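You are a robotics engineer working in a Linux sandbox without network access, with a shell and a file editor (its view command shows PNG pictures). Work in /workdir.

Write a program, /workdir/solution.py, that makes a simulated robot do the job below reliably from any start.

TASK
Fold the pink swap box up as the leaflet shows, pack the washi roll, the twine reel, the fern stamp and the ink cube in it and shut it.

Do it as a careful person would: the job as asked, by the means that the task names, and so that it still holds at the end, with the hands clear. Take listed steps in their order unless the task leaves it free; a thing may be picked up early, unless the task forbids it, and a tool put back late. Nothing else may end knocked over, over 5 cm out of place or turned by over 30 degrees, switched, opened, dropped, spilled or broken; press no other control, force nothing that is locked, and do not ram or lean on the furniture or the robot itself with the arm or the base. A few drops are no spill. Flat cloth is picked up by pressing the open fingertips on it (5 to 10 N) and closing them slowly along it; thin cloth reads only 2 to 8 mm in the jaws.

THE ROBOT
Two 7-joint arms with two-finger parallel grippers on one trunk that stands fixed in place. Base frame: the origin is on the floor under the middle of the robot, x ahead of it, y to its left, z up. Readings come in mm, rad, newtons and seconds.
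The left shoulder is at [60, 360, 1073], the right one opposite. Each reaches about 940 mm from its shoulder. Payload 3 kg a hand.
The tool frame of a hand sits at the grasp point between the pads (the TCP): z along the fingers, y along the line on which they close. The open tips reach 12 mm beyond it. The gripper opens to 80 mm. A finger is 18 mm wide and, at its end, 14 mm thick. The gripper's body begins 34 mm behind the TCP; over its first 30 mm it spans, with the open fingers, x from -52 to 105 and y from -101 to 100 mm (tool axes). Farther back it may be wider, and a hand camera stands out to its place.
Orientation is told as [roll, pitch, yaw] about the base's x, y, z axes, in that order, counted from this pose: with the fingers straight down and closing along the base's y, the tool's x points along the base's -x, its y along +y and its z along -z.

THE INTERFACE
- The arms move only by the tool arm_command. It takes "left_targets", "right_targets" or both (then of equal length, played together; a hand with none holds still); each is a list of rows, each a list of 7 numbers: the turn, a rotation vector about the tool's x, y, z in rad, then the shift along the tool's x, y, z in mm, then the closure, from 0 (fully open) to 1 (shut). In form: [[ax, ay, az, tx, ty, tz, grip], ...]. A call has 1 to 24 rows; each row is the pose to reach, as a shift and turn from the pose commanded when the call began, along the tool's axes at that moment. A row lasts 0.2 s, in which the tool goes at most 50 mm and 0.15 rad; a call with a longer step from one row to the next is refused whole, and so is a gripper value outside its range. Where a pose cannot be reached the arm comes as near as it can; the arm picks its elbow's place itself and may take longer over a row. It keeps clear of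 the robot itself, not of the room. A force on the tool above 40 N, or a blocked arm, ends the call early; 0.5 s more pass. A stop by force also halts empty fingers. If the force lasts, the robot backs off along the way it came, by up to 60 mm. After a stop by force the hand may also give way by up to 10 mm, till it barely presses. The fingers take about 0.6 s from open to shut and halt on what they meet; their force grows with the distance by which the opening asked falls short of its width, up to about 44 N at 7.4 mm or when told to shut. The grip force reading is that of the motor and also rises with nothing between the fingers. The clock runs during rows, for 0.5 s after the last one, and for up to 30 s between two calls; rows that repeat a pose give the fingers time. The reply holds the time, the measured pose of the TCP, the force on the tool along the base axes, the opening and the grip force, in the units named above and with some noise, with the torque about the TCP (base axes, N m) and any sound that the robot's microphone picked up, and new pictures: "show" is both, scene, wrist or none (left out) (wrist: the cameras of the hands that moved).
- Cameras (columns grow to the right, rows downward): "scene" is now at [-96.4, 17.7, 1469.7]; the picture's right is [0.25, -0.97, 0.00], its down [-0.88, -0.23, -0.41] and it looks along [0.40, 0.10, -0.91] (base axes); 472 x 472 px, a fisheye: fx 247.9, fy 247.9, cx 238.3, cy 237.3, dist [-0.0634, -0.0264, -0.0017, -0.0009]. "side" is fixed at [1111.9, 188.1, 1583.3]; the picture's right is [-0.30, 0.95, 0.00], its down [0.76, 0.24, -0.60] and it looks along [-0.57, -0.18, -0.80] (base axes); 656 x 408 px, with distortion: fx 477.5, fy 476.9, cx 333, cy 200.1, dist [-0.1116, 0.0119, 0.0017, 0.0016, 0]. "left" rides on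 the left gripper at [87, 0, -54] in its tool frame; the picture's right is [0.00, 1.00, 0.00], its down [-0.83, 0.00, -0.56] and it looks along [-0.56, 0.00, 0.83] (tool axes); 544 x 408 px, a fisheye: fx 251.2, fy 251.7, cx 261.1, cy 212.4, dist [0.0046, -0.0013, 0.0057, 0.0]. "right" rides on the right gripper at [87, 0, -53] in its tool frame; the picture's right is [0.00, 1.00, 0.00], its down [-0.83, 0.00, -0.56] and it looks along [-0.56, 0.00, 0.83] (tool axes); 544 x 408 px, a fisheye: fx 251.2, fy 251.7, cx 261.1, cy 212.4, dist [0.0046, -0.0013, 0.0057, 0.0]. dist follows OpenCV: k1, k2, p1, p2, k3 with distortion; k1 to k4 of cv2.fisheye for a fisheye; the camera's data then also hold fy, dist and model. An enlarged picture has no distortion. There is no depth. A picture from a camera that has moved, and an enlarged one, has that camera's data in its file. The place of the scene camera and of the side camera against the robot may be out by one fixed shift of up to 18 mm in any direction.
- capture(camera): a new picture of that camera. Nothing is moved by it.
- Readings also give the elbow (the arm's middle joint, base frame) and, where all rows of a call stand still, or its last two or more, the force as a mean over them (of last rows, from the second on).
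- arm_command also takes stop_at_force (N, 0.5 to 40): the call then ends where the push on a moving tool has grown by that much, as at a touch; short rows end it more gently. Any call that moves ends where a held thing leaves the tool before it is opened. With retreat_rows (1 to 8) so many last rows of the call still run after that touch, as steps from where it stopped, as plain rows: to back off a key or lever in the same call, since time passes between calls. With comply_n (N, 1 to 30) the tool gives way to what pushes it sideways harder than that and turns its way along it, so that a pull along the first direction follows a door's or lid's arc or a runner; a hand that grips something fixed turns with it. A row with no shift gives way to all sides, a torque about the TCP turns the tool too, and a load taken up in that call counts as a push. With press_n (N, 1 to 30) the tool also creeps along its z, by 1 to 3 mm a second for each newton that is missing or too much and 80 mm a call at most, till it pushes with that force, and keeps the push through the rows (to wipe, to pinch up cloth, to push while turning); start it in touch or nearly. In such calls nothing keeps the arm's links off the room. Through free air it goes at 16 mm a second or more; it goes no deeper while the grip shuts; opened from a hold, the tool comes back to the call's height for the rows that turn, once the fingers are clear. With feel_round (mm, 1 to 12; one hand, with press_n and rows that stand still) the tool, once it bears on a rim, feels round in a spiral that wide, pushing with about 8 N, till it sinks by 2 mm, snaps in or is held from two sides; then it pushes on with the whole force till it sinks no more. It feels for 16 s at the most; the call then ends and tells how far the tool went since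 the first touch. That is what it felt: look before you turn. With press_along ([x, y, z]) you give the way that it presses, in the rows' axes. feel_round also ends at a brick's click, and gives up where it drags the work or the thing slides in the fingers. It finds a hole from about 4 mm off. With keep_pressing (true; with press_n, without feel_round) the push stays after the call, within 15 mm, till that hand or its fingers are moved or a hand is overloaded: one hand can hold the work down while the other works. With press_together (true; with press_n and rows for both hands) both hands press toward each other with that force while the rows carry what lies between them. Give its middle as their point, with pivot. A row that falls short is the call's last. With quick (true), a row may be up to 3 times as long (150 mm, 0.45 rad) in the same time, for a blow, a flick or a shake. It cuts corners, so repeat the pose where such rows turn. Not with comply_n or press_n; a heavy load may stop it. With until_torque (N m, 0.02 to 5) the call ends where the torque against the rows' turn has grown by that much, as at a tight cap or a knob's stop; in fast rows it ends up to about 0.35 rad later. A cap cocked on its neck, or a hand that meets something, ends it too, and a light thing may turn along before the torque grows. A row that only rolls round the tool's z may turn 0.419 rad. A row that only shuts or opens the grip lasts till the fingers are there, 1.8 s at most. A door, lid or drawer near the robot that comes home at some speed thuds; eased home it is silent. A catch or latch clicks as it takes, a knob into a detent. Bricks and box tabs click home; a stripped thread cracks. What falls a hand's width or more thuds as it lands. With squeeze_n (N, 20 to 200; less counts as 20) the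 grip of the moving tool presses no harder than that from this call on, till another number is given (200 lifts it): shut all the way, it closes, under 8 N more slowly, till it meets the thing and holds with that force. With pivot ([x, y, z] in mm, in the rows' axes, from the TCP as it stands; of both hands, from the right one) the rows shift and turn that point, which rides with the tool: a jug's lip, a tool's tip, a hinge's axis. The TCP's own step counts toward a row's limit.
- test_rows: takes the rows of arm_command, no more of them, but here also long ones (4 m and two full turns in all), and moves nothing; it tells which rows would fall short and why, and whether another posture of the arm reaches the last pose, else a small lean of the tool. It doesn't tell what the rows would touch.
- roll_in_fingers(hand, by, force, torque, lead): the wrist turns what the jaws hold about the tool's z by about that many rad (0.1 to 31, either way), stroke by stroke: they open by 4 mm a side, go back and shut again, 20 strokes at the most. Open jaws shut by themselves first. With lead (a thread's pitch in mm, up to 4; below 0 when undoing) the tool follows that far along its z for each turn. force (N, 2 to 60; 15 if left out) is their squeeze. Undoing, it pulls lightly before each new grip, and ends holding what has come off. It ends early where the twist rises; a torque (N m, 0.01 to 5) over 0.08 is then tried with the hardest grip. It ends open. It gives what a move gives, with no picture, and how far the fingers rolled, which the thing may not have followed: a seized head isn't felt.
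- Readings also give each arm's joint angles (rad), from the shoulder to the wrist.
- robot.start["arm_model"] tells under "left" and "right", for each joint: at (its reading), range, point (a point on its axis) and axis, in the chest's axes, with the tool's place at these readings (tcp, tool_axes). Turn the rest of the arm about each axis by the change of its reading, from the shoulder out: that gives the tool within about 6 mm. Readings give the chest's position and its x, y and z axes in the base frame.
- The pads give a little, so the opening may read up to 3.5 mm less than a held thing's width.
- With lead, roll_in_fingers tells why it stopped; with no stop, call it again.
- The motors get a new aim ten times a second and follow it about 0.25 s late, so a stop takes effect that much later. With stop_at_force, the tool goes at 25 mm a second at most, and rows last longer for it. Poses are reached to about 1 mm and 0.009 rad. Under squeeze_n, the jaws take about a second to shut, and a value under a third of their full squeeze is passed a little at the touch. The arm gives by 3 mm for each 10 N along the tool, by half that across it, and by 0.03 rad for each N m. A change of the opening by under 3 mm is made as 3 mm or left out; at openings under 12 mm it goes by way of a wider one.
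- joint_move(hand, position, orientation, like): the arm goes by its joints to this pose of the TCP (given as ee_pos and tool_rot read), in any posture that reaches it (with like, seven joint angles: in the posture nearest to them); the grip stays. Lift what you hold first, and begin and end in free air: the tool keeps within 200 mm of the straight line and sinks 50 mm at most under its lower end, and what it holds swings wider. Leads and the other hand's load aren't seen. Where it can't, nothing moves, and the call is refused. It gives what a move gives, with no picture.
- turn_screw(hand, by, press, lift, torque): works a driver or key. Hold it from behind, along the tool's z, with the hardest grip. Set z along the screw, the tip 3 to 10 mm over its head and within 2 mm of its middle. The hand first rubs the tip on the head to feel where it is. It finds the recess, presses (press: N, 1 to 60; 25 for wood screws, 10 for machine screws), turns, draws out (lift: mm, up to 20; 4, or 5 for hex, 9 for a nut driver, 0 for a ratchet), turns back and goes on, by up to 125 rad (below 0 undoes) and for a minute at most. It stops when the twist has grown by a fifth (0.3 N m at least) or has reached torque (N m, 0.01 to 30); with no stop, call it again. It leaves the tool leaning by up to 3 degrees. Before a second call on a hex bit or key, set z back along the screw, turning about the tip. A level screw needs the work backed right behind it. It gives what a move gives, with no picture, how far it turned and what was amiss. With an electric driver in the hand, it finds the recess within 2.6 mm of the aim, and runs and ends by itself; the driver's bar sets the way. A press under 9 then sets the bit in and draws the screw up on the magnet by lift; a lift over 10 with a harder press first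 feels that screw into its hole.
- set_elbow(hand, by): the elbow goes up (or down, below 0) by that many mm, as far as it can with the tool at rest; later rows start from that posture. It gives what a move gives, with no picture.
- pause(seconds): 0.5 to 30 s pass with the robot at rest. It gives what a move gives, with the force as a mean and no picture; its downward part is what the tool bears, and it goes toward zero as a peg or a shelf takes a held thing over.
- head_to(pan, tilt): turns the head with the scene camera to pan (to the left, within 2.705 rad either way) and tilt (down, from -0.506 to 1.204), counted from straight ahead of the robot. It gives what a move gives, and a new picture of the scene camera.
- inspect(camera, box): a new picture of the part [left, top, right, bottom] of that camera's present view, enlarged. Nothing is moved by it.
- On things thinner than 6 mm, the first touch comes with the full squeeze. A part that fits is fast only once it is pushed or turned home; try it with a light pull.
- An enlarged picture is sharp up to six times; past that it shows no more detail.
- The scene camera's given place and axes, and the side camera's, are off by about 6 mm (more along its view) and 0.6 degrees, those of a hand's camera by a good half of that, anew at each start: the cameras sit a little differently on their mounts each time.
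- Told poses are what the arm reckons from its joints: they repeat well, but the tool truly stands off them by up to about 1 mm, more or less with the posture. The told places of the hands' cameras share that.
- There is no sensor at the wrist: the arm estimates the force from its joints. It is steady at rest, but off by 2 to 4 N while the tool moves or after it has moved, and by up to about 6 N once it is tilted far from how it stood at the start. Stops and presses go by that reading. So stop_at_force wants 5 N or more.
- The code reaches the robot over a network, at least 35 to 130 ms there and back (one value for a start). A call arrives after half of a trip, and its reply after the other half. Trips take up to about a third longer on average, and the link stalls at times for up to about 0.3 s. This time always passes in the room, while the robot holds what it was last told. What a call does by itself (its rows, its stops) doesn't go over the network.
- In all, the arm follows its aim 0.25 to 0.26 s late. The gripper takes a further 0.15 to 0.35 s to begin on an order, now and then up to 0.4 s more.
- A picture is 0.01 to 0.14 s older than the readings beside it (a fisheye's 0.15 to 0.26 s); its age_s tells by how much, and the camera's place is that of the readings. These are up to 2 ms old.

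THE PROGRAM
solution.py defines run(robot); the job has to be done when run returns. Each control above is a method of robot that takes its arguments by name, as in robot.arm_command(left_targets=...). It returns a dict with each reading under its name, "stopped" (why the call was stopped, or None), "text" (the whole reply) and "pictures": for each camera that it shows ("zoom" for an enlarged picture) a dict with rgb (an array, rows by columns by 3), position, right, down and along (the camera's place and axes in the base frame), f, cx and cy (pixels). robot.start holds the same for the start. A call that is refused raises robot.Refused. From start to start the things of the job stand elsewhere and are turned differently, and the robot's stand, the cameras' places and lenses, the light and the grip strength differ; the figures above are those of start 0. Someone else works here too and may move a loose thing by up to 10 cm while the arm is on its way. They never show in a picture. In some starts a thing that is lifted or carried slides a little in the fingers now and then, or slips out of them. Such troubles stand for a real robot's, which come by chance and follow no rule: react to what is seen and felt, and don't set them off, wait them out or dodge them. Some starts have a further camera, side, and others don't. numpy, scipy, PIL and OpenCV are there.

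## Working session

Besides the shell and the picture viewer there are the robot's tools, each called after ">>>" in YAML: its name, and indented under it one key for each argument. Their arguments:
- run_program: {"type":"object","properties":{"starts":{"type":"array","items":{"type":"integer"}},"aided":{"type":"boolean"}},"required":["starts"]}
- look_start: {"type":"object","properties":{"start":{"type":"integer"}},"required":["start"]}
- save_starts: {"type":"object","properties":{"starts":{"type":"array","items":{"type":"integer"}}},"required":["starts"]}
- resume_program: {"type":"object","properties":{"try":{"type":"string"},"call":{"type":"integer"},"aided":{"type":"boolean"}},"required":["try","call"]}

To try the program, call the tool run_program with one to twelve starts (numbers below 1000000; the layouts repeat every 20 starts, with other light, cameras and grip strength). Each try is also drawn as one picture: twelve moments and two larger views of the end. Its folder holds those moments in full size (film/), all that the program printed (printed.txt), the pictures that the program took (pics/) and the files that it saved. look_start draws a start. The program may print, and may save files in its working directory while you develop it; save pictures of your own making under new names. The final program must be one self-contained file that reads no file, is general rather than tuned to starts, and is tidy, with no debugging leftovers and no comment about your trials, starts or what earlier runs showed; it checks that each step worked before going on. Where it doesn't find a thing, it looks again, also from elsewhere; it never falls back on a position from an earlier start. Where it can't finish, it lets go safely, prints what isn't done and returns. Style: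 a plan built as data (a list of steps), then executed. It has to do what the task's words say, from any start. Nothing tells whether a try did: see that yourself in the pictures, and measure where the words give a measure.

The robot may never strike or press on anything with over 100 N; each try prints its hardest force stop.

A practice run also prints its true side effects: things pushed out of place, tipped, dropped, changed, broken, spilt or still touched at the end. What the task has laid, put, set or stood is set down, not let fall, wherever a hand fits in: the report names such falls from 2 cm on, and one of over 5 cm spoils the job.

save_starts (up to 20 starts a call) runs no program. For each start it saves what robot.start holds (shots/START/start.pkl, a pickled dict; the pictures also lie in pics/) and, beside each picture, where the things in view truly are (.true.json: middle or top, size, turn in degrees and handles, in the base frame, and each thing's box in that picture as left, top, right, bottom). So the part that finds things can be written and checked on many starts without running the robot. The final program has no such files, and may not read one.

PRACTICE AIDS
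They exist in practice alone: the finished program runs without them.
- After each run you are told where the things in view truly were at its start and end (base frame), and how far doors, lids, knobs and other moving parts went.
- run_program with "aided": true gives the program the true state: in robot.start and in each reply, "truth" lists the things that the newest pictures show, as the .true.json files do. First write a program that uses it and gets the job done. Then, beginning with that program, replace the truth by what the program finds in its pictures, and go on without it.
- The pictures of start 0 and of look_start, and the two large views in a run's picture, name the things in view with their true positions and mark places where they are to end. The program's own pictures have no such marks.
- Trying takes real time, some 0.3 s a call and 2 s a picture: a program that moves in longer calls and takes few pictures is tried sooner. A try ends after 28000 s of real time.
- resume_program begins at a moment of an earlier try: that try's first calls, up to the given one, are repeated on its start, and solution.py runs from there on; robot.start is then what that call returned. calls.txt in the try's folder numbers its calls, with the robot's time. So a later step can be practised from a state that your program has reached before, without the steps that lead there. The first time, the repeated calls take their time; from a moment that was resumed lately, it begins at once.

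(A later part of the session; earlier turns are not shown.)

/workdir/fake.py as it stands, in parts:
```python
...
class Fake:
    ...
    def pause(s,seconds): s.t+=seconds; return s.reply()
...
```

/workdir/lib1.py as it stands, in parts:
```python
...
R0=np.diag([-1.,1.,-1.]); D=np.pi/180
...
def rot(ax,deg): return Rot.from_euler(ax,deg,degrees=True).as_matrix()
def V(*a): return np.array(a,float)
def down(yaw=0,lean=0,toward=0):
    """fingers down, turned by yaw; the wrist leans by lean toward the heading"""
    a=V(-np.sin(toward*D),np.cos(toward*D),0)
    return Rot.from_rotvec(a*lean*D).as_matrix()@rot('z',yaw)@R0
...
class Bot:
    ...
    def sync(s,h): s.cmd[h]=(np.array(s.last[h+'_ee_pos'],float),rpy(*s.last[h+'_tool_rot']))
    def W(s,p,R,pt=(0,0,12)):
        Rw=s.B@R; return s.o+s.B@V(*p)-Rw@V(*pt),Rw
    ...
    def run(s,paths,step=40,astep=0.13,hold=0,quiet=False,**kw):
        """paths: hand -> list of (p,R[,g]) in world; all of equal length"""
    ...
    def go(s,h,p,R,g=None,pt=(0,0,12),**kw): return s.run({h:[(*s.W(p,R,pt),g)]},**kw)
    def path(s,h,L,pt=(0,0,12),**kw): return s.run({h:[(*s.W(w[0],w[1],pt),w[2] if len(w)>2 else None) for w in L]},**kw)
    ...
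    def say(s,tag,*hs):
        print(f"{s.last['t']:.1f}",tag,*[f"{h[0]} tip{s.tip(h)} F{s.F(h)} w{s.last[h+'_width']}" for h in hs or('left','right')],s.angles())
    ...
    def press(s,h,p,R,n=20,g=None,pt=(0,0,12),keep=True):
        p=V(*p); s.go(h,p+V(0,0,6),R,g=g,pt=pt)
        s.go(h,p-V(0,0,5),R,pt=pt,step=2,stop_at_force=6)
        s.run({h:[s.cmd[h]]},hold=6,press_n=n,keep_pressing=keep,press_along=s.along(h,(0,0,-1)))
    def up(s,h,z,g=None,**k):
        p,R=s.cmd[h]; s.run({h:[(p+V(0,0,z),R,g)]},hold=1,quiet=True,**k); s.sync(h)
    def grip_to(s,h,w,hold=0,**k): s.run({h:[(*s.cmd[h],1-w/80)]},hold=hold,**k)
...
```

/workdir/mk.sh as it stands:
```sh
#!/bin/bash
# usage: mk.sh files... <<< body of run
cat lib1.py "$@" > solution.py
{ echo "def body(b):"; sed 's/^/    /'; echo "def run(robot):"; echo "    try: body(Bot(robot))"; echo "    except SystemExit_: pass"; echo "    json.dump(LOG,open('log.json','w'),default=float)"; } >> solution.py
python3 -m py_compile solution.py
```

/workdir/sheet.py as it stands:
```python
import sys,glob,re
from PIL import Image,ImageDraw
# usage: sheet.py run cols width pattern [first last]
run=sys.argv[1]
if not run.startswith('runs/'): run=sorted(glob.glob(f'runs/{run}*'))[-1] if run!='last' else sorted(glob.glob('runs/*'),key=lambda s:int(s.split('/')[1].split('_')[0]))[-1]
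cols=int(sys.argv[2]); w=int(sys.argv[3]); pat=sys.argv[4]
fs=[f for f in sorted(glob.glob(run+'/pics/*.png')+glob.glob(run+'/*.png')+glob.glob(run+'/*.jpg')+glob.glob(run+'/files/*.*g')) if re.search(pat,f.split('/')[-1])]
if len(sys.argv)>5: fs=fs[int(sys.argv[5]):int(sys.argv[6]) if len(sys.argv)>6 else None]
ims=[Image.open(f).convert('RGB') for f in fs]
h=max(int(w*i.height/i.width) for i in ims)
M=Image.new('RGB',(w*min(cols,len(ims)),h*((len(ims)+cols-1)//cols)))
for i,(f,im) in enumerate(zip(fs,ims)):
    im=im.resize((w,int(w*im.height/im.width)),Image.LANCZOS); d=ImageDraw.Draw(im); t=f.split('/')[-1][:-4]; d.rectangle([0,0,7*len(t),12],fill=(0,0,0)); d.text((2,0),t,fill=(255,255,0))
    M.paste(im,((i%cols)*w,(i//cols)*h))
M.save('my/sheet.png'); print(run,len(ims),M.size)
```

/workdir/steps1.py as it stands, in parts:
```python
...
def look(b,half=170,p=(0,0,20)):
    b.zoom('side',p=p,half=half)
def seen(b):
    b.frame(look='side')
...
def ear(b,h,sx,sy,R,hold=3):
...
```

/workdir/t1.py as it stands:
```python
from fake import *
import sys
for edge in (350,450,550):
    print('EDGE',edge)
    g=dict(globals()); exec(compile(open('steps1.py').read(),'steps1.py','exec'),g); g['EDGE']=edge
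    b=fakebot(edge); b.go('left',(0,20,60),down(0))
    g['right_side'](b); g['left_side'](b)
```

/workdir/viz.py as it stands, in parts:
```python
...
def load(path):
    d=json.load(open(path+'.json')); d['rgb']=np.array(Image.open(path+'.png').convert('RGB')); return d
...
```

View /workdir/my/sheet.png

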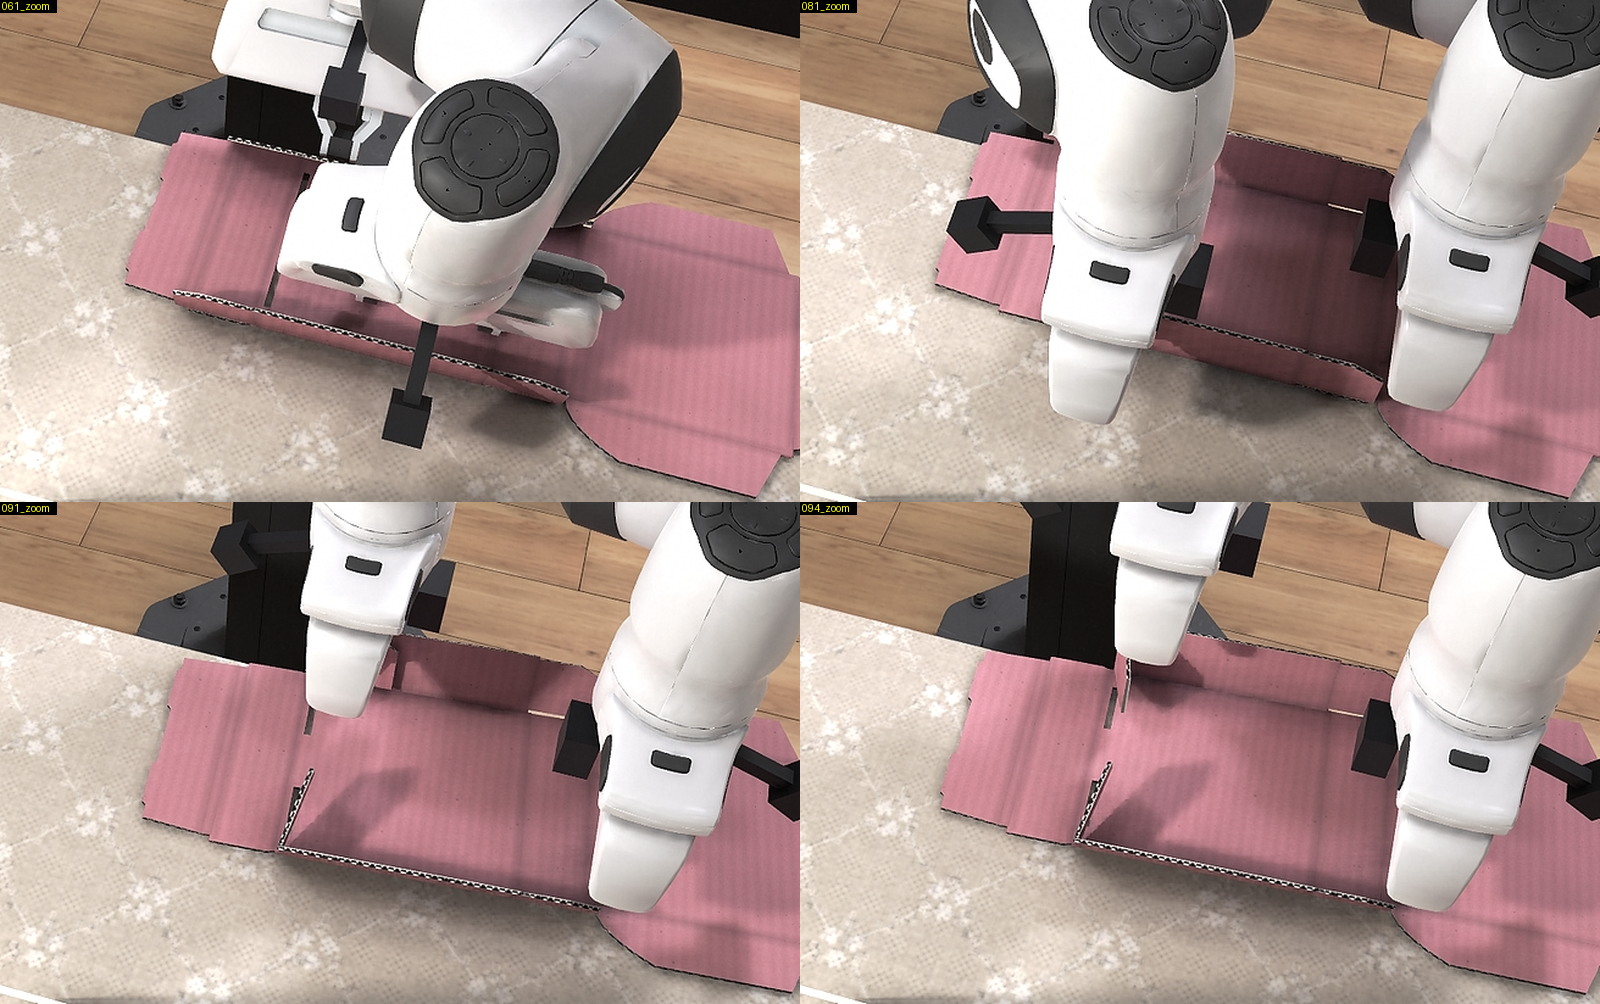

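```bash
cd /workdir; python3 - <<'E'
s=open('steps1.py').read()
s=s[:s.index('def ear')]+'''def ear(b,h,sx,sy,R,top=150,w=40,z=6):
    hx,hy=80,75.5; g=1-w/80
    def at(a):
        r=np.interp(a,(0,60,90,90.1,150),(43,39,43,30,32)); t=a*D
        c=V(hx-r*np.sin(t),hy+r*np.cos(t))+1.4*V(np.cos(t),np.sin(t))
        pad=c[0]-(13.3 if a>90 else 0)
        return (sx*(pad-w/2),sy*(c[1]+9),z)
    p=V(*at(0))+V(sx*14,0,0)
    b.go(h,p+V(0,0,60),R,g=g); b.sync(h); b.go(h,p,R,step=25)
    for A in ((0,15,30),(45,60),(75,90),(105,120,135,top)):
        b.path(h,[(at(a),R) for a in A],hold=1,step=8); b.say(f'ear {A[-1]}',h)
    b.r.pause(seconds=2)
    b.path(h,[(at(a),R) for a in (130,110,95,80)]); b.up(h,60); b.say('off',h)
def front_ears(b):
    H=down(-90,12,90)
    b.go('left',(0,75,90),H,g=0);b.sync('left'); seen(b); b.go('right',(0,-150,130),down(90),g=0.5)
    b.press('left',(0,58,4),H,18)
    ear(b,'right',1,-1,down(90))
    ear(b,'right',-1,-1,down(90))
    look(b); b.go('right',(0,-170,100),down(90)); b.up('left',80)
def back_ears(b):
    H=down(90,12,-90)
    b.go('left',(0,190,130),down(-90),g=0.5); seen(b); b.go('right',(0,-48,90),H,g=0);b.sync('right')
    b.press('right',(0,-48,4),H,18)
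    ear(b,'left',1,1,down(-90))
    ear(b,'left',-1,1,down(-90))
    look(b); b.go('left',(0,190,100),down(-90)); b.up('right',80)
'''
open('steps1.py','w').write(s)
E
sed -i "s/g\['right_side'\](b); g\['left_side'\](b)/[g[f](b) for f in sys.argv[1:]]/" t1.py; python3 t1.py right_side left_side front_ears back_ears | grep -v _side; grep -n "" runs/022_start0/calls.txt | sed -n 46,56p; ./mk.sh steps1.py <<'E'
seen(b); front_ears(b); back_ears(b)
look(b)
E
```

```text
EDGE 350
   ear:62 right gap (45, 'j6', 'wrist') err 0 lim (0.88, 'right', 4) low (53, 'right', 'body')
   ear:62 right gap (23, 'j6', 'wrist') err 0 lim (0.89, 'right', 4) low (53, 'right', 'body')
   ear:62 right gap (8, 'j6', 'wrist') err 0 lim (0.94, 'right', 4) low (53, 'right', 'body')
   ear:64 right gap (9, 'j6', 'wrist') err 0 lim (0.9, 'right', 4) low (53, 'right', 'body')
   ear:64 right gap (31, 'j6', 'wrist') err 0 lim (0.87, 'right', 4) low (83, 'right', 'body')
   ear:60 right gap (30, 'j6', 'wrist') err 0 lim (0.58, 'right', 4) low (113, 'right', 'body')
   ear:60 right gap (52, 'j6', 'wrist') err 0 lim (0.58, 'right', 4) low (53, 'right', 'body')
   ear:62 right gap (42, 'j6', 'wrist') err 0 lim (0.62, 'right', 4) low (53, 'right', 'body')
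   ear:62 right gap (28, 'j6', 'wrist') err 0 lim (0.71, 'right', 4) low (53, 'right', 'body')
   ear:62 right gap (10, 'j6', 'wrist') err 0 lim (0.78, 'right', 4) low (53, 'right', 'body')
   ear:62 right gap (-20, 'j6', 'wrist') err 0 lim (0.86, 'right', 4) low (53, 'right', 'body')
   ear:64 right gap (-11, 'j6', 'wrist') err 0 lim (0.81, 'right', 4) low (53, 'right', 'body')
   ear:64 right gap (17, 'j6', 'wrist') err 0 lim (0.79, 'right', 4) low (83, 'right', 'body')
   front_ears:71 right gap (43, 'j6', 'wrist') err 0 lim (0.62, 'right', 4) low (124, 'right', 'body')
   back_ears:74 left gap (160, 'j6', 'wrist') err 0 lim (0.13, 'left', 4) low (134, 'left', 'cam')
   ear:62 left gap (43, 'lbox', 'lbox') err 0 lim (0.26, 'left', 4) low (53, 'left', 'body')
   ear:62 left gap (18, 'lbox', 'lbox') err 0 lim (0.27, 'left', 4) low (53, 'left', 'body')
   ear:64 left gap (23, 'lbox', 'lbox') err 0 lim (0.26, 'left', 4) low (53, 'left', 'body')
   ear:64 left gap (54, 'lbox', 'lbox') err 0 lim (0.22, 'left', 4) low (83, 'left', 'body')
   ear:60 left gap (73, 'lbox', 'lbox') err 78 lim (0.0, 'left', 4) low (113, 'left', 'body')
   ear:60 left gap (88, 'lbox', 'lbox') err 65 lim (0.0, 'left', 4) low (56, 'left', 'body')
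   ear:62 left gap (81, 'lbox', 'lbox') err 0 lim (0.0, 'left', 4) low (53, 'left', 'body')
   ear:62 left gap (63, 'lbox', 'lbox') err 0 lim (0.09, 'left', 4) low (53, 'left', 'body')
   ear:62 left gap (43, 'lbox', 'lbox') err 0 lim (0.14, 'left', 4) low (53, 'left', 'body')
   ear:62 left gap (18, 'lbox', 'lbox') err 0 lim (0.17, 'left', 4) low (53, 'left', 'body')
   ear:64 left gap (23, 'lbox', 'lbox') err 0 lim (0.16, 'left', 4) low (53, 'left', 'body')
   ear:64 left gap (54, 'lbox', 'lbox') err 0 lim (0.11, 'left', 4) low (83, 'left', 'body')
   back_ears:78 left gap (96, 'lbox', 'lbox') err 0 lim (0.1, 'left', 4) low (124, 'left', 'body')
EDGE 450
   ear:62 right gap (53, 'lbox', 'lbox') err 0 lim (1.02, 'right', 2) low (53, 'right', 'body')
   ear:62 right gap (27, 'lbox', 'lbox') err 0 lim (0.95, 'right', 2) low (53, 'right', 'body')
   ear:64 right gap (33, 'lbox', 'lbox') err 0 lim (0.98, 'right', 2) low (53, 'right', 'body')
   ear:62 right gap (53, 'lbox', 'lbox') err 0 lim (1.03, 'right', 4) low (53, 'right', 'body')
   ear:62 right gap (27, 'lbox', 'lbox') err 0 lim (1.04, 'right', 2) low (53, 'right', 'body')
   ear:64 right gap (33, 'lbox', 'lbox') err 0 lim (1.05, 'right', 2) low (53, 'right', 'body')
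   ear:62 left gap (43, 'lbox', 'lbox') err 0 lim (0.57, 'left', 4) low (53, 'left', 'body')
   ear:62 left gap (18, 'lbox', 'lbox') err 0 lim (0.58, 'left', 4) low (53, 'left', 'body')
   ear:64 left gap (23, 'lbox', 'lbox') err 0 lim (0.57, 'left', 4) low (53, 'left', 'body')
   ear:64 left gap (54, 'lbox', 'lbox') err 0 lim (0.54, 'left', 4) low (83, 'left', 'body')
   ear:62 left gap (43, 'lbox', 'lbox') err 0 lim (0.44, 'left', 4) low (53, 'left', 'body')
   ear:62 left gap (18, 'lbox', 'lbox') err 0 lim (0.46, 'left', 4) low (53, 'left', 'body')
   ear:64 left gap (23, 'lbox', 'lbox') err 0 lim (0.46, 'left', 4) low (53, 'left', 'body')
   ear:64 left gap (54, 'lbox', 'lbox') err 0 lim (0.42, 'left', 4) low (83, 'left', 'body')
EDGE 550
   ear:62 right gap (53, 'lbox', 'lbox') err 0 lim (0.83, 'right', 2) low (53, 'right', 'body')
   ear:62 right gap (27, 'lbox', 'lbox') err 0 lim (0.74, 'right', 2) low (53, 'right', 'body')
   ear:64 right gap (33, 'lbox', 'lbox') err 0 lim (0.77, 'right', 2) low (53, 'right', 'body')
   ear:62 right gap (53, 'lbox', 'lbox') err 0 lim (0.9, 'right', 2) low (53, 'right', 'body')
   ear:62 right gap (27, 'lbox', 'lbox') err 0 lim (0.87, 'right', 2) low (53, 'right', 'body')
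   ear:64 right gap (33, 'lbox', 'lbox') err 0 lim (0.87, 'right', 2) low (53, 'right', 'body')
   ear:62 left gap (43, 'lbox', 'lbox') err 0 lim (0.91, 'left', 4) low (53, 'left', 'body')
   ear:62 left gap (18, 'lbox', 'lbox') err 0 lim (0.92, 'left', 4) low (53, 'left', 'body')
   ear:64 left gap (23, 'lbox', 'lbox') err 0 lim (0.91, 'left', 4) low (53, 'left', 'body')
   ear:64 left gap (54, 'lbox', 'lbox') err 0 lim (0.89, 'left', 4) low (83, 'left', 'body')
   ear:62 left gap (43, 'lbox', 'lbox') err 0 lim (0.76, 'left', 4) low (53, 'left', 'body')
   ear:62 left gap (18, 'lbox', 'lbox') err 0 lim (0.77, 'left', 4) low (53, 'left', 'body')
   ear:64 left gap (23, 'lbox', 'lbox') err 0 lim (0.78, 'left', 4) low (53, 'left', 'body')
   ear:64 left gap (54, 'lbox', 'lbox') err 0 lim (0.75, 'left', 4) low (83, 'left', 'body')
46:46 79.1 s arm_command
47:47 81.0 s arm_command
48:48 81.1 s inspect
49:49 89.7 s pause
50:50 94.3 s arm_command
51:51 95.4 s arm_command
52:52 99.1 s arm_command
53:53 99.2 s capture
54:54 100.6 s arm_command
55:55 101.8 s arm_command
56:56 103.4 s arm_command
```

```bash
cd /workdir; cat > lay.py <<'E'
import glob,json,numpy as np
def truth(k):
    T={}
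    for f in sorted(glob.glob(f'/workdir/shots/{k}/**/*.true.json',recursive=True)):
        d=json.load(open(f))
        for x in (d['things'] if isinstance(d,dict) else d): T[x['name']]=x
    return T
if __name__=='__main__':
  for k in range(20):
    T=truth(k); b=T['pink swap box']; l=T['box leaflet']; its=[T[n]['centre'] for n in('washi roll','twine reel','fern stamp','ink cube') if n in T]
    c=np.mean(its,0); y=T['washi roll']['yaw']*np.pi/180; e=85*(abs(np.cos(y))+abs(np.sin(y)))
    print(k,'edge~',round(l['centre'][0]-357),'box',b['centre'][:2],b['yaw'],'leaf',l['centre'][:2],l['yaw'],'tray',c[:2].round(),len(its),'ymax',round(c[1]+e),'xmin',round(c[0]-e),'yaw',T['washi roll']['yaw'])
E
python3 lay.py; python3 -c "
from lay import *
for n,x in truth(0).items(): print(x)" | cut -c1-330 | head -8
```

```text
0 edge~ 498 box [646.0, 144.0] -1.0 leaf [855.0, 217.0] -89.0 tray [ 633. -255.] 4 ymax -157 xmin 535 yaw -100.0
1 edge~ 408 box [557.0, 241.0] 14.0 leaf [765.0, 300.0] -90.0 tray [ 543. -126.] 4 ymax -37 xmin 454 yaw -177.0
{'name': 'pink swap box', 'centre': [646.0, 144.0, 761.0], 'size': [148.0, 158.0, 3.0], 'yaw': -1.0, 'tilt': 0, 'foot_top_z': [760.0, 763.0], 'box': [332, 221, 430, 307]}
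{'name': 'washi roll', 'centre': [679.0, -223.0, 774.0], 'size': [45.0, 45.0, 20.0], 'yaw': -100.0, 'tilt': 0, 'foot_top_z': [764.0, 784.0], 'box': [192, 212, 216, 236]}
{'name': 'pink swap box inside', 'top': [646.0, 146.0, 763.0], 'size': [121.0, 121.0], 'yaw': -1.0}
{'name': 'twine reel', 'centre': [665.0, -301.0, 779.0], 'size': [36.0, 36.0, 30.0], 'yaw': -100.0, 'tilt': 0, 'foot_top_z': [764.0, 794.0], 'box': [162, 197, 183, 219]}
{'name': 'fern stamp', 'centre': [601.0, -209.0, 775.0], 'size': [48.0, 34.0, 22.0], 'yaw': -96.0, 'tilt': 0, 'foot_top_z': [764.0, 786.0], 'box': [212, 184, 241, 208]}
{'name': 'ink cube', 'centre': [587.0, -287.0, 774.0], 'size': [34.0, 34.0, 21.0], 'yaw': -105.0, 'tilt': 0, 'foot_top_z': [764.0, 785.0], 'box': [186, 172, 208, 193]}
{'name': 'pink swap box back wall', 'centre': [647.0, 245.0, 761.0], 'moves': 'turns', 'axis': [1.0, -0.01, 0.0], 'pivot': [647.0, 223.0, 761.0], 'now': -0.0, 'shut_open': [90.0, 0.0], 'box': [414, 242, 452, 314]}
{'name': 'box leaflet', 'centre': [855.0, 217.0, 883.0], 'size': [420.0, 140.0, 246.0], 'yaw': -89.0, 'tilt': 0, 'foot_top_z': [760.0, 1006.0], 'box': [252, 293, 582, 424]}Traceback (most recent call last):
  File "/workdir/lay.py", line 10, in <module>
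    T=truth(k); b=T['pink swap box']; l=T['box leaflet']; its=[T[n]['centre'] for n in('washi roll','twine reel','fern stamp','ink cube') if n in T]
                                        ~^^^^^^^^^^^^^^^
KeyError: 'box leaflet'
```

```bash
cd /workdir; sed -i "s/l=T\['box leaflet'\]/l=T.get('box leaflet',dict(centre=[0,0],yaw=0))/" lay.py; python3 lay.py
```

```text
0 edge~ 498 box [646.0, 144.0] -1.0 leaf [855.0, 217.0] -89.0 tray [ 633. -255.] 4 ymax -157 xmin 535 yaw -100.0
1 edge~ 408 box [557.0, 241.0] 14.0 leaf [765.0, 300.0] -90.0 tray [ 543. -126.] 4 ymax -37 xmin 454 yaw -177.0
2 edge~ -357 box [637.0, 154.0] -6.0 leaf [0, 0] 0 tray [ 627. -107.] 4 ymax -18 xmin 538 yaw -3.0
3 edge~ 558 box [725.0, 219.0] -1.0 leaf [915.0, 300.0] -90.0 tray [ 698. -125.] 4 ymax -34 xmin 607 yaw 4.0
4 edge~ 458 box [580.0, 232.0] 25.0 leaf [815.0, 300.0] -90.0 tray [562. -99.] 4 ymax -2 xmin 465 yaw -81.0
5 edge~ -357 box [502.0, 80.0] -1.0 leaf [0, 0] 0 tray [ 474. -252.] 4 ymax -136 xmin 357 yaw 30.0
6 edge~ 358 box [524.0, 226.0] -1.0 leaf [715.0, 350.0] -90.0 tray [ 482. -132.] 4 ymax -23 xmin 373 yaw -20.0
7 edge~ 400 box [541.0, 128.0] 6.0 leaf [757.0, 256.0] -91.0 tray [ 536. -151.] 4 ymax -47 xmin 432 yaw -105.0
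8 edge~ 508 box [650.0, 86.0] -2.0 leaf [865.0, 250.0] -90.0 tray [ 628. -214.] 4 ymax -110 xmin 524 yaw -105.0
9 edge~ 408 box [530.0, 87.0] 18.0 leaf [765.0, 250.0] -90.0 tray [ 490. -190.] 4 ymax -99 xmin 400 yaw -176.0
10 edge~ -357 box [712.0, 87.0] 12.0 leaf [0, 0] 0 tray [ 699. -252.] 4 ymax -160 xmin 607 yaw -5.0
11 edge~ 398 box [555.0, 222.0] -7.0 leaf [755.0, 238.0] -90.0 tray [ 516. -160.] 4 ymax -50 xmin 406 yaw -112.0
12 edge~ 448 box [612.0, 49.0] -1.0 leaf [805.0, 209.0] -89.0 tray [ 600. -267.] 4 ymax -175 xmin 508 yaw -5.0
13 edge~ 358 box [495.0, 162.0] 5.0 leaf [715.0, 250.0] -90.0 tray [ 479. -138.] 4 ymax -49 xmin 390 yaw -93.0
14 edge~ -357 box [599.0, 263.0] -5.0 leaf [0, 0] 0 tray [590. -46.] 4 ymax 41 xmin 502 yaw -92.0
15 edge~ -357 box [629.0, 235.0] 2.0 leaf [0, 0] 0 tray [638. -40.] 4 ymax 48 xmin 551 yaw -92.0
16 edge~ 448 box [589.0, 172.0] 13.0 leaf [805.0, 252.0] -89.0 tray [ 583. -138.] 4 ymax -49 xmin 494 yaw -87.0
17 edge~ 458 box [586.0, 40.0] 13.0 leaf [815.0, 150.0] -90.0 tray [ 552. -279.] 4 ymax -186 xmin 459 yaw -96.0
18 edge~ 508 box [632.0, 141.0] 10.0 leaf [865.0, 250.0] -90.0 tray [ 625. -143.] 4 ymax -58 xmin 540 yaw -90.0
19 edge~ -357 box [630.0, 188.0] 8.0 leaf [0, 0] 0 tray [ 635. -140.] 4 ymax -55 xmin 550 yaw -90.0
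```

```bash
cd /workdir; python3 - <<'E'
s=open('steps1.py').read()
s=s.replace("H=down(-90,12,90)","H=down(-90)").replace("(0,75,90),H","(0,100,90),H").replace("(0,58,4),H,18","(0,95,3),H,20")
s=s.replace("H=down(90,12,-90)","H=down(90)").replace("(0,-48,90),H","(0,-102,90),H").replace("(0,-48,4),H,18","(0,-102,3),H,20")
open('steps1.py','w').write(s)
E
sed -i 's/for edge in (350,450,550)/for edge in (420,550)/' t1.py; python3 t1.py right_side left_side front_ears back_ears | grep -v _side;./mk.sh steps1.py <<'E'
seen(b); front_ears(b); back_ears(b)
look(b)
E
```

```text
EDGE 420
   ear:62 right gap (49, 'lbox', 'lbox') err 0 lim (1.0, 'right', 2) low (53, 'right', 'body')
   ear:62 right gap (49, 'lbox', 'lbox') err 0 lim (1.03, 'right', 4) low (53, 'right', 'body')
   ear:60 left gap (108, 'lbox', 'lbox') err 0 lim (0.13, 'left', 4) low (113, 'left', 'body')
   ear:60 left gap (136, 'lbox', 'lbox') err 0 lim (0.14, 'left', 4) low (53, 'left', 'body')
EDGE 550
   ear:62 right gap (49, 'lbox', 'lbox') err 0 lim (0.74, 'right', 2) low (53, 'right', 'body')
   ear:62 right gap (49, 'lbox', 'lbox') err 0 lim (0.87, 'right', 2) low (53, 'right', 'body')
```

>>> resume_program:
  try: "runs/022_start0"
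  call: 51
  aided: true

```text
start 0: the program ran to its end; ended at 180 s after 56 calls; force stops 0; side effects: none; picture: runs/023_start0/film.png
truly, at the start (base frame, mm): pink swap box middle [646.0, 144.0, 761.0], turned -1.0 degrees; washi roll middle [679.0, -223.0, 774.0], turned -100.0 degrees; pink swap box inside top [646.0, 146.0, 763.0], turned -1.0 degrees; twine reel middle [665.0, -301.0, 779.0], turned -100.0 degrees; fern stamp middle [601.0, -209.0, 775.0], turned -96.0 degrees; ink cube middle [587.0, -287.0, 774.0], turned -105.0 degrees; pink swap box back wall middle [647.0, 245.0, 761.0], turned to -0.0 degrees (shut 90.0, open 0.0); box leaflet middle [855.0, 217.0, 883.0], turned -89.0 degrees; pink swap box right side middle [742.0, 143.0, 761.0], turned to 0.0 degrees (shut 90.0, open 0.0); pink swap box left side middle [551.0, 145.0, 761.0], turned to 0.0 degrees (shut 90.0, open 0.0); pink swap box right back ear middle [743.0, 243.0, 761.0], turned to 0.0 degrees (shut 90.0, open 0.0); pink swap box left back ear middle [552.0, 245.0, 761.0], turned to 0.0 degrees (shut 90.0, open 0.0); pink swap box front wall middle [645.0, 43.0, 761.0], turned to -0.0 degrees (shut 90.0, open 0.0); pink swap box lid middle [648.0, 340.0, 761.0], turned to 0.0 degrees (shut 90.0, open 0.0); pink swap box wall top middle [645.0, 19.0, 761.0], turned to 0.0 degrees (shut 90.0, open 0.0); pink swap box right lid wing middle [734.0, 342.0, 761.0], turned to 0.0 degrees (shut 90.0, open 0.0)
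truly, at the end (base frame, mm): pink swap box middle [554.0, 172.0, 762.0], turned 1.0 degrees; washi roll middle [679.0, -223.0, 774.0], turned -100.0 degrees; pink swap box inside top [554.0, 174.0, 763.0], turned 1.0 degrees; twine reel middle [665.0, -301.0, 779.0], turned -100.0 degrees; fern stamp middle [601.0, -209.0, 775.0], turned -96.0 degrees; ink cube middle [587.0, -287.0, 774.0], turned -105.0 degrees; pink swap box left front ear middle [498.0, 95.0, 792.0], turned to 88.4 degrees (shut 90.0, open 0.0); pink swap box right front ear middle [615.0, 93.0, 793.0], turned to 82.1 degrees (shut 90.0, open 0.0); pink swap box front wall middle [556.0, 71.0, 761.0], turned to -0.0 degrees (shut 90.0, open 0.0); pink swap box wall top middle [556.0, 46.0, 762.0], turned to 0.2 degrees (shut 90.0, open 0.0); pink swap box inner wall middle [556.0, 22.0, 762.0], turned to -0.0 degrees (shut 90.0, open 0.0); pink swap box lid middle [551.0, 368.0, 761.0], turned to 0.0 degrees (shut 90.0, open 0.0); pink swap box left lid wing middle [465.0, 370.0, 762.0], turned to 0.0 degrees (shut 90.0, open 0.0); pink swap box right lid wing middle [637.0, 372.0, 762.0], turned to 0.0 degrees (shut 90.0, open 0.0); pink swap box back wall middle [553.0, 273.0, 762.0], turned to -0.0 degrees (shut 90.0, open 0.0); pink swap box left side middle [472.0, 171.0, 781.0], turned to 66.8 degrees (shut 90.0, open 0.0)
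truly, parts that move: pink swap box back wall turns from 90 (shut) to 0 (open) degrees: -0 at the start, -0.9 to 1.1 on the way, -0 at the end; pink swap box right side turns from 90 (shut) to 0 (open) degrees: 0 at the start, 0 to 74.7 on the way, 63.4 at the end; pink swap box left side turns from 90 (shut) to 0 (open) degrees: 0 at the start, -0.4 to 127.3 on the way, 66.8 at the end; pink swap box right back ear turns from 90 (shut) to 0 (open) degrees: 0 at the start, 0 to 156.1 on the way, 85.9 at the end; pink swap box left back ear turns from 90 (shut) to 0 (open) degrees: 0 at the start, 0 to 160.5 on the way, 90.2 at the end; pink swap box front wall turns from 90 (shut) to 0 (open) degrees: -0 at the start, -0 to 0.6 on the way, -0 at the end; pink swap box lid turns from 90 (shut) to 0 (open) degrees: 0 at the start, 0 to 0.1 on the way, 0 at the end; pink swap box wall top turns from 90 (shut) to 0 (open) degrees: 0 at the start, 0 to 0.2 on the way, 0.2 at the end
, 763.0] 1.0 tilt 1
119.4 off r tip[ 20.  -93.8  65.8] F[-2.  -0.4 -0.5] w40.0 Lside=74.8 Rfrontear=88.7 | box [554.0, 171.0, 761.0] 1.0 tilt 0
124.6 ear 30 r tip[ -40.6 -120.8    5. ] F[-2.1 -0.3  0.9] w40.0 Lfrontear=29.3 Lside=75.1 Rfrontear=88.7 | box [554.0, 171.0, 762.0] 1.0 tilt 0
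126.2 ear 60 r tip[ -27.2 -105.1    5.5] F[-0.7 -1.3 -0.7] w40.0 Lfrontear=59.8 Lside=75.1 Rfrontear=88.7 | box [554.0, 171.0, 761.0] 1.0 tilt 0
127.8 ear 90 r tip[-16.9 -85.7   6.1] F[-1.5 -1.5 -0.4] w40.0 Lfrontear=96.5 Lside=76.4 Rfrontear=103.4 | box [554.0, 171.0, 762.0] 1.0 tilt 0
129.9 ear 150 r tip[-29.6 -57.8   6.3] F[ 0.5 -1.4 -0.9] w40.0 Lfrontear=158.0 Lside=65.9 Rfrontear=103.2 | box [554.0, 171.0, 762.0] 1.0 tilt 0
135.0 off r tip[-19.1 -93.5  65.8] F[-0.2  1.1 -2. ] w40.0 Lfrontear=88.4 Lside=66.2 Rfrontear=81.8 | box [554.0, 171.0, 761.0] 1.0 tilt 0
150.1 ear 30 l tip[ 41.  120.2   6.3] F[ 1.   0.2 -0.8] w40.0 Lfrontear=88.4 Rbackear=31.9 Rfrontear=81.8 | box [554.0, 172.0, 762.0] 1.0 tilt 0
151.8 ear 60 l tip[ 27.2 104.6   6. ] F[ 1.9  0.2 -1.1] w40.0 Lfrontear=88.4 Rbackear=62.1 Rfrontear=81.8 | box [554.0, 172.0, 762.0] 1.0 tilt 0
153.3 ear 90 l tip[17.1 85.5  5.7] F[-0.4  1.4 -1. ] w40.0 Lfrontear=88.4 Rbackear=97.1 Rfrontear=81.8 Rside=73.5 | box [554.0, 172.0, 762.0] 1.0 tilt 0
155.5 ear 150 l tip[29.6 57.6  5.4] F[ 0.4  0.1 -1.8] w40.0 backwall=-0.7 Lfrontear=88.4 Lside=66.2 Rbackear=156.1 Rfrontear=81.9 Rside=63.3 | box [554.0, 172.0, 762.0] 1.0 tilt 0
161.3 off l tip[20.2 92.7 65.8] F[ 0.1 -0.6 -1.2] w40.0 Lfrontear=88.4 Rbackear=87.7 Rfrontear=82.0 Rside=63.3 | box [554.0, 172.0, 762.0] 1.0 tilt 0
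165.8 ear 30 l tip[-40.7 120.9   5.8] F[-0.7  0.8 -1.3] w40.0 Lbackear=28.5 Lfrontear=88.4 Rbackear=87.7 Rfrontear=82.0 | box [555.0, 172.0, 762.0] 1.0 tilt 0
167.4 ear 60 l tip[-26.2 104.9   6.1] F[ 0.6  0.2 -0.2] w40.0 Lbackear=61.2 Lfrontear=88.4 Rbackear=87.7 Rfrontear=82.0 | box [555.0, 172.0, 762.0] 1.0 tilt 0
169.0 ear 90 l tip[-17.   85.9   5.8] F[ 0.   0.4 -0.6] w40.0 Lbackear=98.2 Lfrontear=88.4 Lside=75.7 Rbackear=87.7 Rfrontear=82.0 | box [555.0, 172.0, 762.0] 1.0 tilt 0
171.2 ear 150 l tip[-29.5  57.5   5.9] F[ 0.9 -0.1 -1.7] w40.0 backwall=-0.9 frontwall=0.6 Lbackear=160.5 Lfrontear=88.4 Lside=66.8 Rbackear=87.7 Rfrontear=82.1 Rside=63.5 | box [555.0, 172.0, 762.0] 1.0 tilt 1
176.3 off l tip[-19.2  92.8  65.9] F[ 0.3  0.1 -0.6] w40.0 Lbackear=90.2 Lfrontear=88.4 Lside=66.8 Rbackear=85.9 Rfrontear=82.1 | box [555.0, 172.0, 762.0] 1.0 tilt 0
```

```bash
cd /workdir; python3 sheet.py last 2 800 'zoom' -2
```

```text
runs/023_start0 2 (1600, 502)
```

View /workdir/my/sheet.png

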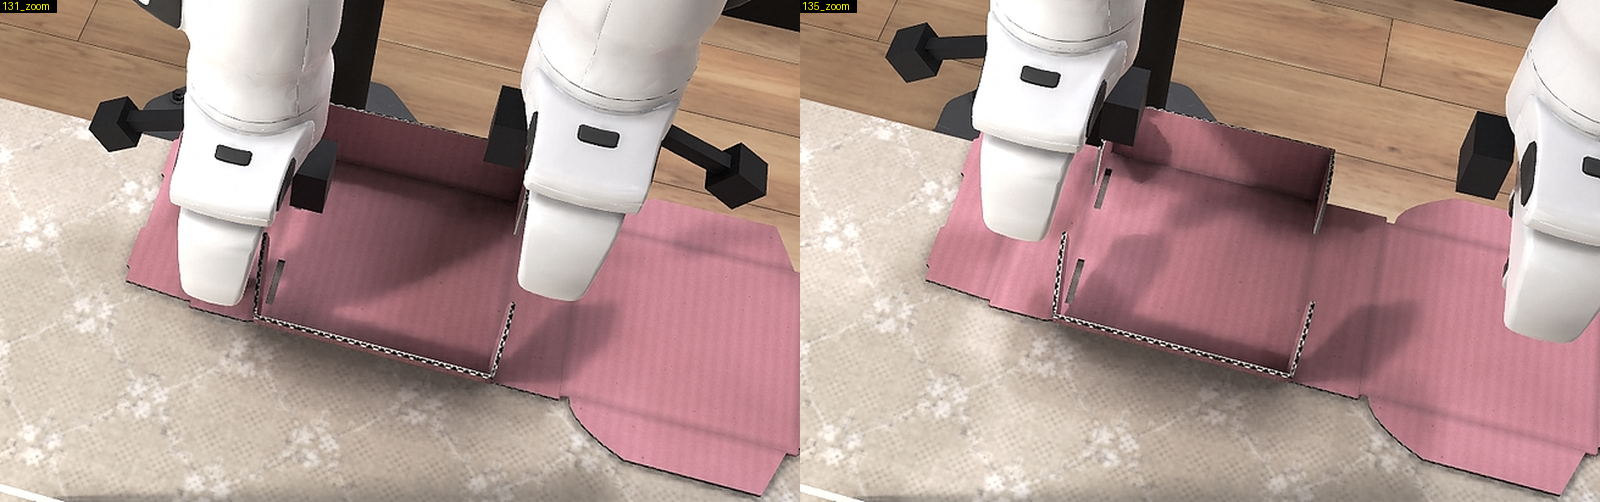

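```bash
cd /workdir; cat > steps2.py <<'E'
def tilt(yaw,tx=0,ty=0):
    """wrist leans by tx toward +x and by ty toward +y"""
    return rot('x',-ty)@rot('y',tx)@rot('z',yaw)@R0
def front_wall(b):
    H=down(-180,18,0)
    b.go('right',(-110,-230,110),down(25,20,205),g=1)
    b.go('left',(40,100,120),down(-130),g=0.3); seen(b); b.go('left',(30,30,80),H); b.sync('left')
    b.press('left',(30,30,4),H,20); b.say('hold')
    R1=down(25,35,205); h='right'
    b.go(h,(-105,-175,10),R1); b.go(h,(-95,-165,-28),R1); b.sync(h); b.go(h,(-68,-160,-28),R1,step=10); b.say('under',h)
    def at(a,r=78): t=a*D; return (-68,-79-r*np.cos(t)-17*np.sin(t),1.4+r*np.sin(t)-14*np.cos(t))
    for A in ((0,10),(20,30,40),(50,60,70),(80,90)):
        b.path(h,[(at(a),R1) for a in A],hold=1,step=8); b.say(f'wall {A[-1]}',h)
    look(b)
def roll(b):
    h='right'; X=-35
    def at(psi,w,ty,s=30):
        t=psi*D; P=V(-79,44.4)+6*V(np.sin(t/2),np.cos(t/2))+s*V(np.sin(t),np.cos(t)); n=V(-np.cos(t),np.sin(t))
        u=V(np.cos(ty*D),-np.sin(ty*D)); P=P+n*(1.4+6.7*abs(n@u))
        return (*b.W((X,*P),tilt(0,-10,ty),(0,w/2+6.7,12)),1-w/80)
    b.run({h:[at(0,0,-20)]},astep=0.06); b.say('turned',h)
    b.run({h:[at(0,34,-20)]},step=4,hold=2); b.say('open',h)
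    for A in (((15,34,-20),(30,34,-20)),((45,34,-20),(60,34,-20)),((75,34,-20),(90,34,-20)),((105,35,-18),(120,35,-15)),((135,31,-10),(150,24,-5))):
        b.run({h:[at(*a) for a in A]},step=6,astep=0.05,hold=2); b.say(f'roll {A[-1]}',h)
    look(b)
    p,R,g=at(180,9,0)
    b.run({h:[(p,R,1)]},step=2,hold=6,squeeze_n=30); b.say('pinch',h); look(b)
    b.grip_to(h,50,hold=2); b.up(h,70); b.say('off',h); b.up('left',90); look(b); b.say('end')
E
sed -i "s/exec(compile(open('steps1.py').read(),'steps1.py','exec'),g)/[exec(compile(open(f).read(),f,'exec'),g) for f in sorted(__import__('glob').glob('steps[0-9].py'))]/; s/for edge in (420,550)/for edge in (350,420,550)/" t1.py;  python3 t1.py front_ears front_wall roll | grep -v ear; tail -3 runs/023_start0/calls.txt;  ./mk.sh steps1.py steps2.py <<'E'
seen(b); front_wall(b); roll(b)
E
```

```text
EDGE 350
   front_wall:6 right gap (167, 'lbox', 'lbox') err 0 lim (0.13, 'right', 4) low (147, 'right', 'body')
   front_wall:10 right gap (172, 'body', 'lbox') err 11 lim (0.0, 'right', 7) low (277, 'right', 'fore')
   front_wall:10 right gap (157, 'body', 'lbox') err 0 lim (0.0, 'right', 7) low (225, 'right', 'fore')
   front_wall:10 right gap (132, 'body', 'lbox') err 0 lim (0.02, 'right', 7) low (8, 'right', 'body')
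   front_wall:13 right gap (130, 'body', 'lbox') err 0 lim (0.06, 'right', 7) low (15, 'right', 'body')
   front_wall:13 right gap (130, 'body', 'finger') err 0 lim (0.09, 'right', 7) low (44, 'right', 'body')
   front_wall:13 right gap (112, 'j6', 'lbox') err 0 lim (0.13, 'right', 7) low (82, 'right', 'body')
   roll:21 right gap (17, 'j6', 'body') err 0 lim (0.1, 'right', 7) low (91, 'right', 'body')
   roll:22 right gap (20, 'j6', 'body') err 0 lim (0.1, 'right', 7) low (85, 'right', 'body')
   roll:24 right gap (18, 'j6', 'body') err 0 lim (0.1, 'right', 7) low (84, 'right', 'body')
   roll:24 right gap (16, 'j6', 'body') err 0 lim (0.08, 'right', 7) low (72, 'right', 'body')
   roll:24 right gap (18, 'j6', 'body') err 0 lim (0.07, 'right', 7) low (57, 'right', 'body')
   roll:24 right gap (23, 'j6', 'knob') err 0 lim (0.07, 'right', 7) low (53, 'right', 'body')
   roll:24 right gap (21, 'j6', 'knob') err 0 lim (0.1, 'right', 7) low (55, 'right', 'body')
   roll:27 right gap (19, 'j6', 'wrist') err 0 lim (0.14, 'right', 7) low (60, 'right', 'body')
   roll:28 right gap (19, 'j6', 'wrist') err 0 lim (0.15, 'right', 7) low (60, 'right', 'body')
   roll:28 right gap (-7, 'j6', 'knob') err 0 lim (0.17, 'right', 7) low (95, 'right', 'body')
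   roll:28 left gap (4, 'j6', 'knob') err 0 lim (0.54, 'left', 4) low (55, 'left', 'cam')
EDGE 420
   front_wall:10 right gap (172, 'body', 'lbox') err 21 lim (0.0, 'right', 7) low (339, 'right', 'fore')
   front_wall:10 right gap (157, 'body', 'lbox') err 0 lim (0.0, 'right', 7) low (290, 'right', 'fore')
   front_wall:10 right gap (132, 'body', 'lbox') err 0 lim (0.02, 'right', 7) low (8, 'right', 'body')
   front_wall:13 right gap (130, 'body', 'lbox') err 0 lim (0.06, 'right', 7) low (15, 'right', 'body')
   front_wall:13 right gap (130, 'body', 'finger') err 0 lim (0.09, 'right', 7) low (44, 'right', 'body')
   front_wall:13 right gap (116, 'body', 'finger') err 0 lim (0.14, 'right', 7) low (82, 'right', 'body')
   roll:21 right gap (28, 'j6', 'body') err 0 lim (0.21, 'right', 7) low (91, 'right', 'body')
   roll:22 right gap (31, 'j6', 'body') err 0 lim (0.23, 'right', 7) low (85, 'right', 'body')
   roll:24 right gap (28, 'j6', 'body') err 0 lim (0.22, 'right', 7) low (84, 'right', 'body')
   roll:24 right gap (24, 'j6', 'body') err 0 lim (0.2, 'right', 7) low (72, 'right', 'body')
   roll:24 right gap (25, 'j6', 'body') err 0 lim (0.19, 'right', 7) low (57, 'right', 'body')
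   roll:24 right gap (31, 'j6', 'body') err 0 lim (0.19, 'right', 7) low (53, 'right', 'body')
   roll:24 right gap (28, 'j6', 'knob') err 0 lim (0.23, 'right', 7) low (55, 'right', 'body')
   roll:27 right gap (29, 'j6', 'knob') err 0 lim (0.28, 'right', 7) low (60, 'right', 'body')
   roll:28 right gap (31, 'j6', 'wrist') err 0 lim (0.3, 'right', 7) low (60, 'right', 'body')
   roll:28 right gap (-2, 'j6', 'knob') err 0 lim (0.33, 'right', 7) low (95, 'right', 'body')
   roll:28 left gap (8, 'j6', 'knob') err 0 lim (0.76, 'left', 4) low (55, 'left', 'cam')
EDGE 550
   front_wall:10 right gap (172, 'body', 'lbox') err 0 lim (0.07, 'right', 6) low (999,)
   front_wall:10 right gap (157, 'body', 'lbox') err 0 lim (0.05, 'right', 6) low (999,)
   front_wall:10 right gap (132, 'body', 'lbox') err 0 lim (0.06, 'right', 6) low (8, 'right', 'body')
   front_wall:13 right gap (130, 'body', 'lbox') err 0 lim (0.1, 'right', 6) low (15, 'right', 'body')
   front_wall:13 right gap (130, 'body', 'finger') err 0 lim (0.14, 'right', 6) low (44, 'right', 'body')
   roll:21 right gap (35, 'j6', 'body') err 0 lim (0.43, 'right', 6) low (91, 'right', 'body')
   roll:22 right gap (38, 'j6', 'body') err 0 lim (0.75, 'right', 6) low (85, 'right', 'body')
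   roll:24 right gap (35, 'j6', 'body') err 0 lim (0.75, 'right', 6) low (84, 'right', 'body')
   roll:24 right gap (29, 'j6', 'body') err 0 lim (0.76, 'right', 6) low (72, 'right', 'body')
   roll:24 right gap (30, 'j6', 'body') err 0 lim (0.75, 'right', 6) low (57, 'right', 'body')
   roll:24 right gap (35, 'j6', 'body') err 0 lim (0.76, 'right', 6) low (53, 'right', 'body')
   roll:24 right gap (32, 'j6', 'knob') err 0 lim (0.86, 'right', 6) low (55, 'right', 'body')
   roll:27 right gap (32, 'lbox', 'body') err 0 lim (0.97, 'right', 2) low (60, 'right', 'body')
   roll:28 right gap (32, 'lbox', 'body') err 0 lim (0.97, 'right', 2) low (60, 'right', 'body')
   roll:28 right gap (3, 'j6', 'knob') err 0 lim (1.05, 'right', 2) low (95, 'right', 'body')
   roll:28 left gap (12, 'j6', 'knob') err 0 lim (0.94, 'left', 2) low (55, 'left', 'cam')
105 178.3 s arm_command
106 180.2 s arm_command
107 180.2 s inspect
```

```bash
cd /workdir; python3 - <<'E'
s=open('steps2.py').read()
s=s.replace("H=down(-180,18,0)","H=down(-90,6,90)").replace("down(25,20,205),g=1)","down(170,15,205),g=1)")
s=s.replace("b.go('left',(40,100,120),down(-130),g=0.3); seen(b); b.go('left',(30,30,80),H)","b.go('left',(10,100,110),H,g=0.2); seen(b); b.go('left',(12,55,80),H)").replace("(30,30,4),H,20","(12,55,3),H,20")
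s=s.replace("R1=down(25,35,205)","R1=down(200,35,200)").replace("tilt(0,-10,ty),(0,w/2+6.7,12)","tilt(180,-8,ty),(0,-w/2-6.7,12)").replace("X=-35","X=-38")
s=s.replace("b.up(h,70); b.say('off',h); b.up('left',90)","b.up(h,45); b.say('off',h); b.go(h,(-30,-200,100),down(150)); b.up('left',90)")
open('steps2.py','w').write(s)
E
python3 t1.py front_ears front_wall roll | grep -v ear; ./mk.sh steps1.py steps2.py <<'E'
seen(b); front_wall(b); roll(b)
E
```

```text
EDGE 350
   front_wall:6 right gap (164, 'lbox', 'lbox') err 0 lim (0.11, 'right', 4) low (147, 'right', 'body')
   front_wall:13 right gap (42, 'j6', 'cam') err 0 lim (0.57, 'right', 4) low (167, 'right', 'cam')
   roll:21 right gap (0, 'j6', 'body') err 0 lim (0.62, 'right', 4) low (91, 'right', 'body')
   roll:22 right gap (7, 'j6', 'body') err 0 lim (0.62, 'right', 4) low (86, 'right', 'body')
   roll:24 right gap (3, 'j6', 'body') err 0 lim (0.63, 'right', 4) low (84, 'right', 'body')
   roll:24 right gap (-5, 'j6', 'body') err 0 lim (0.68, 'right', 4) low (72, 'right', 'body')
   roll:24 right gap (-5, 'j6', 'body') err 0 lim (0.74, 'right', 4) low (58, 'right', 'body')
   roll:24 right gap (1, 'j6', 'body') err 0 lim (0.76, 'right', 6) low (53, 'right', 'body')
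   roll:24 right gap (10, 'j6', 'body') err 0 lim (0.79, 'right', 4) low (55, 'right', 'body')
   roll:27 right gap (2, 'j6', 'wrist') err 0 lim (0.84, 'right', 4) low (61, 'right', 'body')
   roll:28 right gap (2, 'j6', 'wrist') err 0 lim (0.86, 'right', 4) low (61, 'right', 'body')
   roll:28 right gap (-12, 'j6', 'knob') err 0 lim (0.82, 'right', 4) low (83, 'right', 'body')
   roll:28 right gap (-2, 'j6', 'body') err 0 lim (0.5, 'right', 4) low (114, 'right', 'body')
EDGE 420
   roll:21 right gap (29, 'j6', 'body') err 0 lim (0.7, 'right', 6) low (91, 'right', 'body')
   roll:22 right gap (42, 'j6', 'body') err 0 lim (0.68, 'right', 6) low (86, 'right', 'body')
   roll:24 right gap (37, 'j6', 'body') err 0 lim (0.69, 'right', 6) low (84, 'right', 'body')
   roll:24 right gap (25, 'j6', 'body') err 0 lim (0.7, 'right', 6) low (72, 'right', 'body')
   roll:24 right gap (25, 'j6', 'body') err 0 lim (0.68, 'right', 6) low (58, 'right', 'body')
   roll:24 right gap (26, 'j6', 'body') err 0 lim (0.7, 'right', 6) low (53, 'right', 'body')
   roll:24 right gap (20, 'body', 'body') err 0 lim (0.84, 'right', 6) low (55, 'right', 'body')
   roll:27 right gap (17, 'body', 'body') err 0 lim (0.95, 'right', 4) low (61, 'right', 'body')
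   roll:28 right gap (17, 'body', 'body') err 0 lim (0.97, 'right', 4) low (61, 'right', 'body')
   roll:28 right gap (7, 'j6', 'body') err 0 lim (0.94, 'right', 4) low (83, 'right', 'body')
   roll:28 right gap (24, 'j6', 'body') err 0 lim (0.66, 'right', 4) low (114, 'right', 'body')
EDGE 550
   roll:21 right gap (38, 'j6', 'body') err 0 lim (0.68, 'right', 6) low (91, 'right', 'body')
   roll:22 right gap (51, 'j6', 'body') err 0 lim (0.84, 'right', 6) low (86, 'right', 'body')
   roll:24 right gap (46, 'j6', 'body') err 0 lim (0.84, 'right', 6) low (84, 'right', 'body')
   roll:24 right gap (34, 'j6', 'body') err 0 lim (0.85, 'right', 6) low (72, 'right', 'body')
   roll:24 right gap (33, 'j6', 'body') err 0 lim (0.84, 'right', 6) low (58, 'right', 'body')
   roll:24 right gap (32, 'body', 'body') err 0 lim (0.85, 'right', 6) low (53, 'right', 'body')
   roll:24 right gap (20, 'body', 'body') err 0 lim (0.93, 'right', 2) low (55, 'right', 'body')
   roll:27 right gap (17, 'body', 'body') err 0 lim (0.92, 'right', 2) low (61, 'right', 'body')
   roll:28 right gap (17, 'body', 'body') err 0 lim (0.92, 'right', 2) low (61, 'right', 'body')
   roll:28 right gap (13, 'j6', 'body') err 0 lim (0.97, 'right', 2) low (83, 'right', 'body')
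   roll:28 right gap (32, 'j6', 'body') err 0 lim (1.04, 'right', 4) low (114, 'right', 'body')
```

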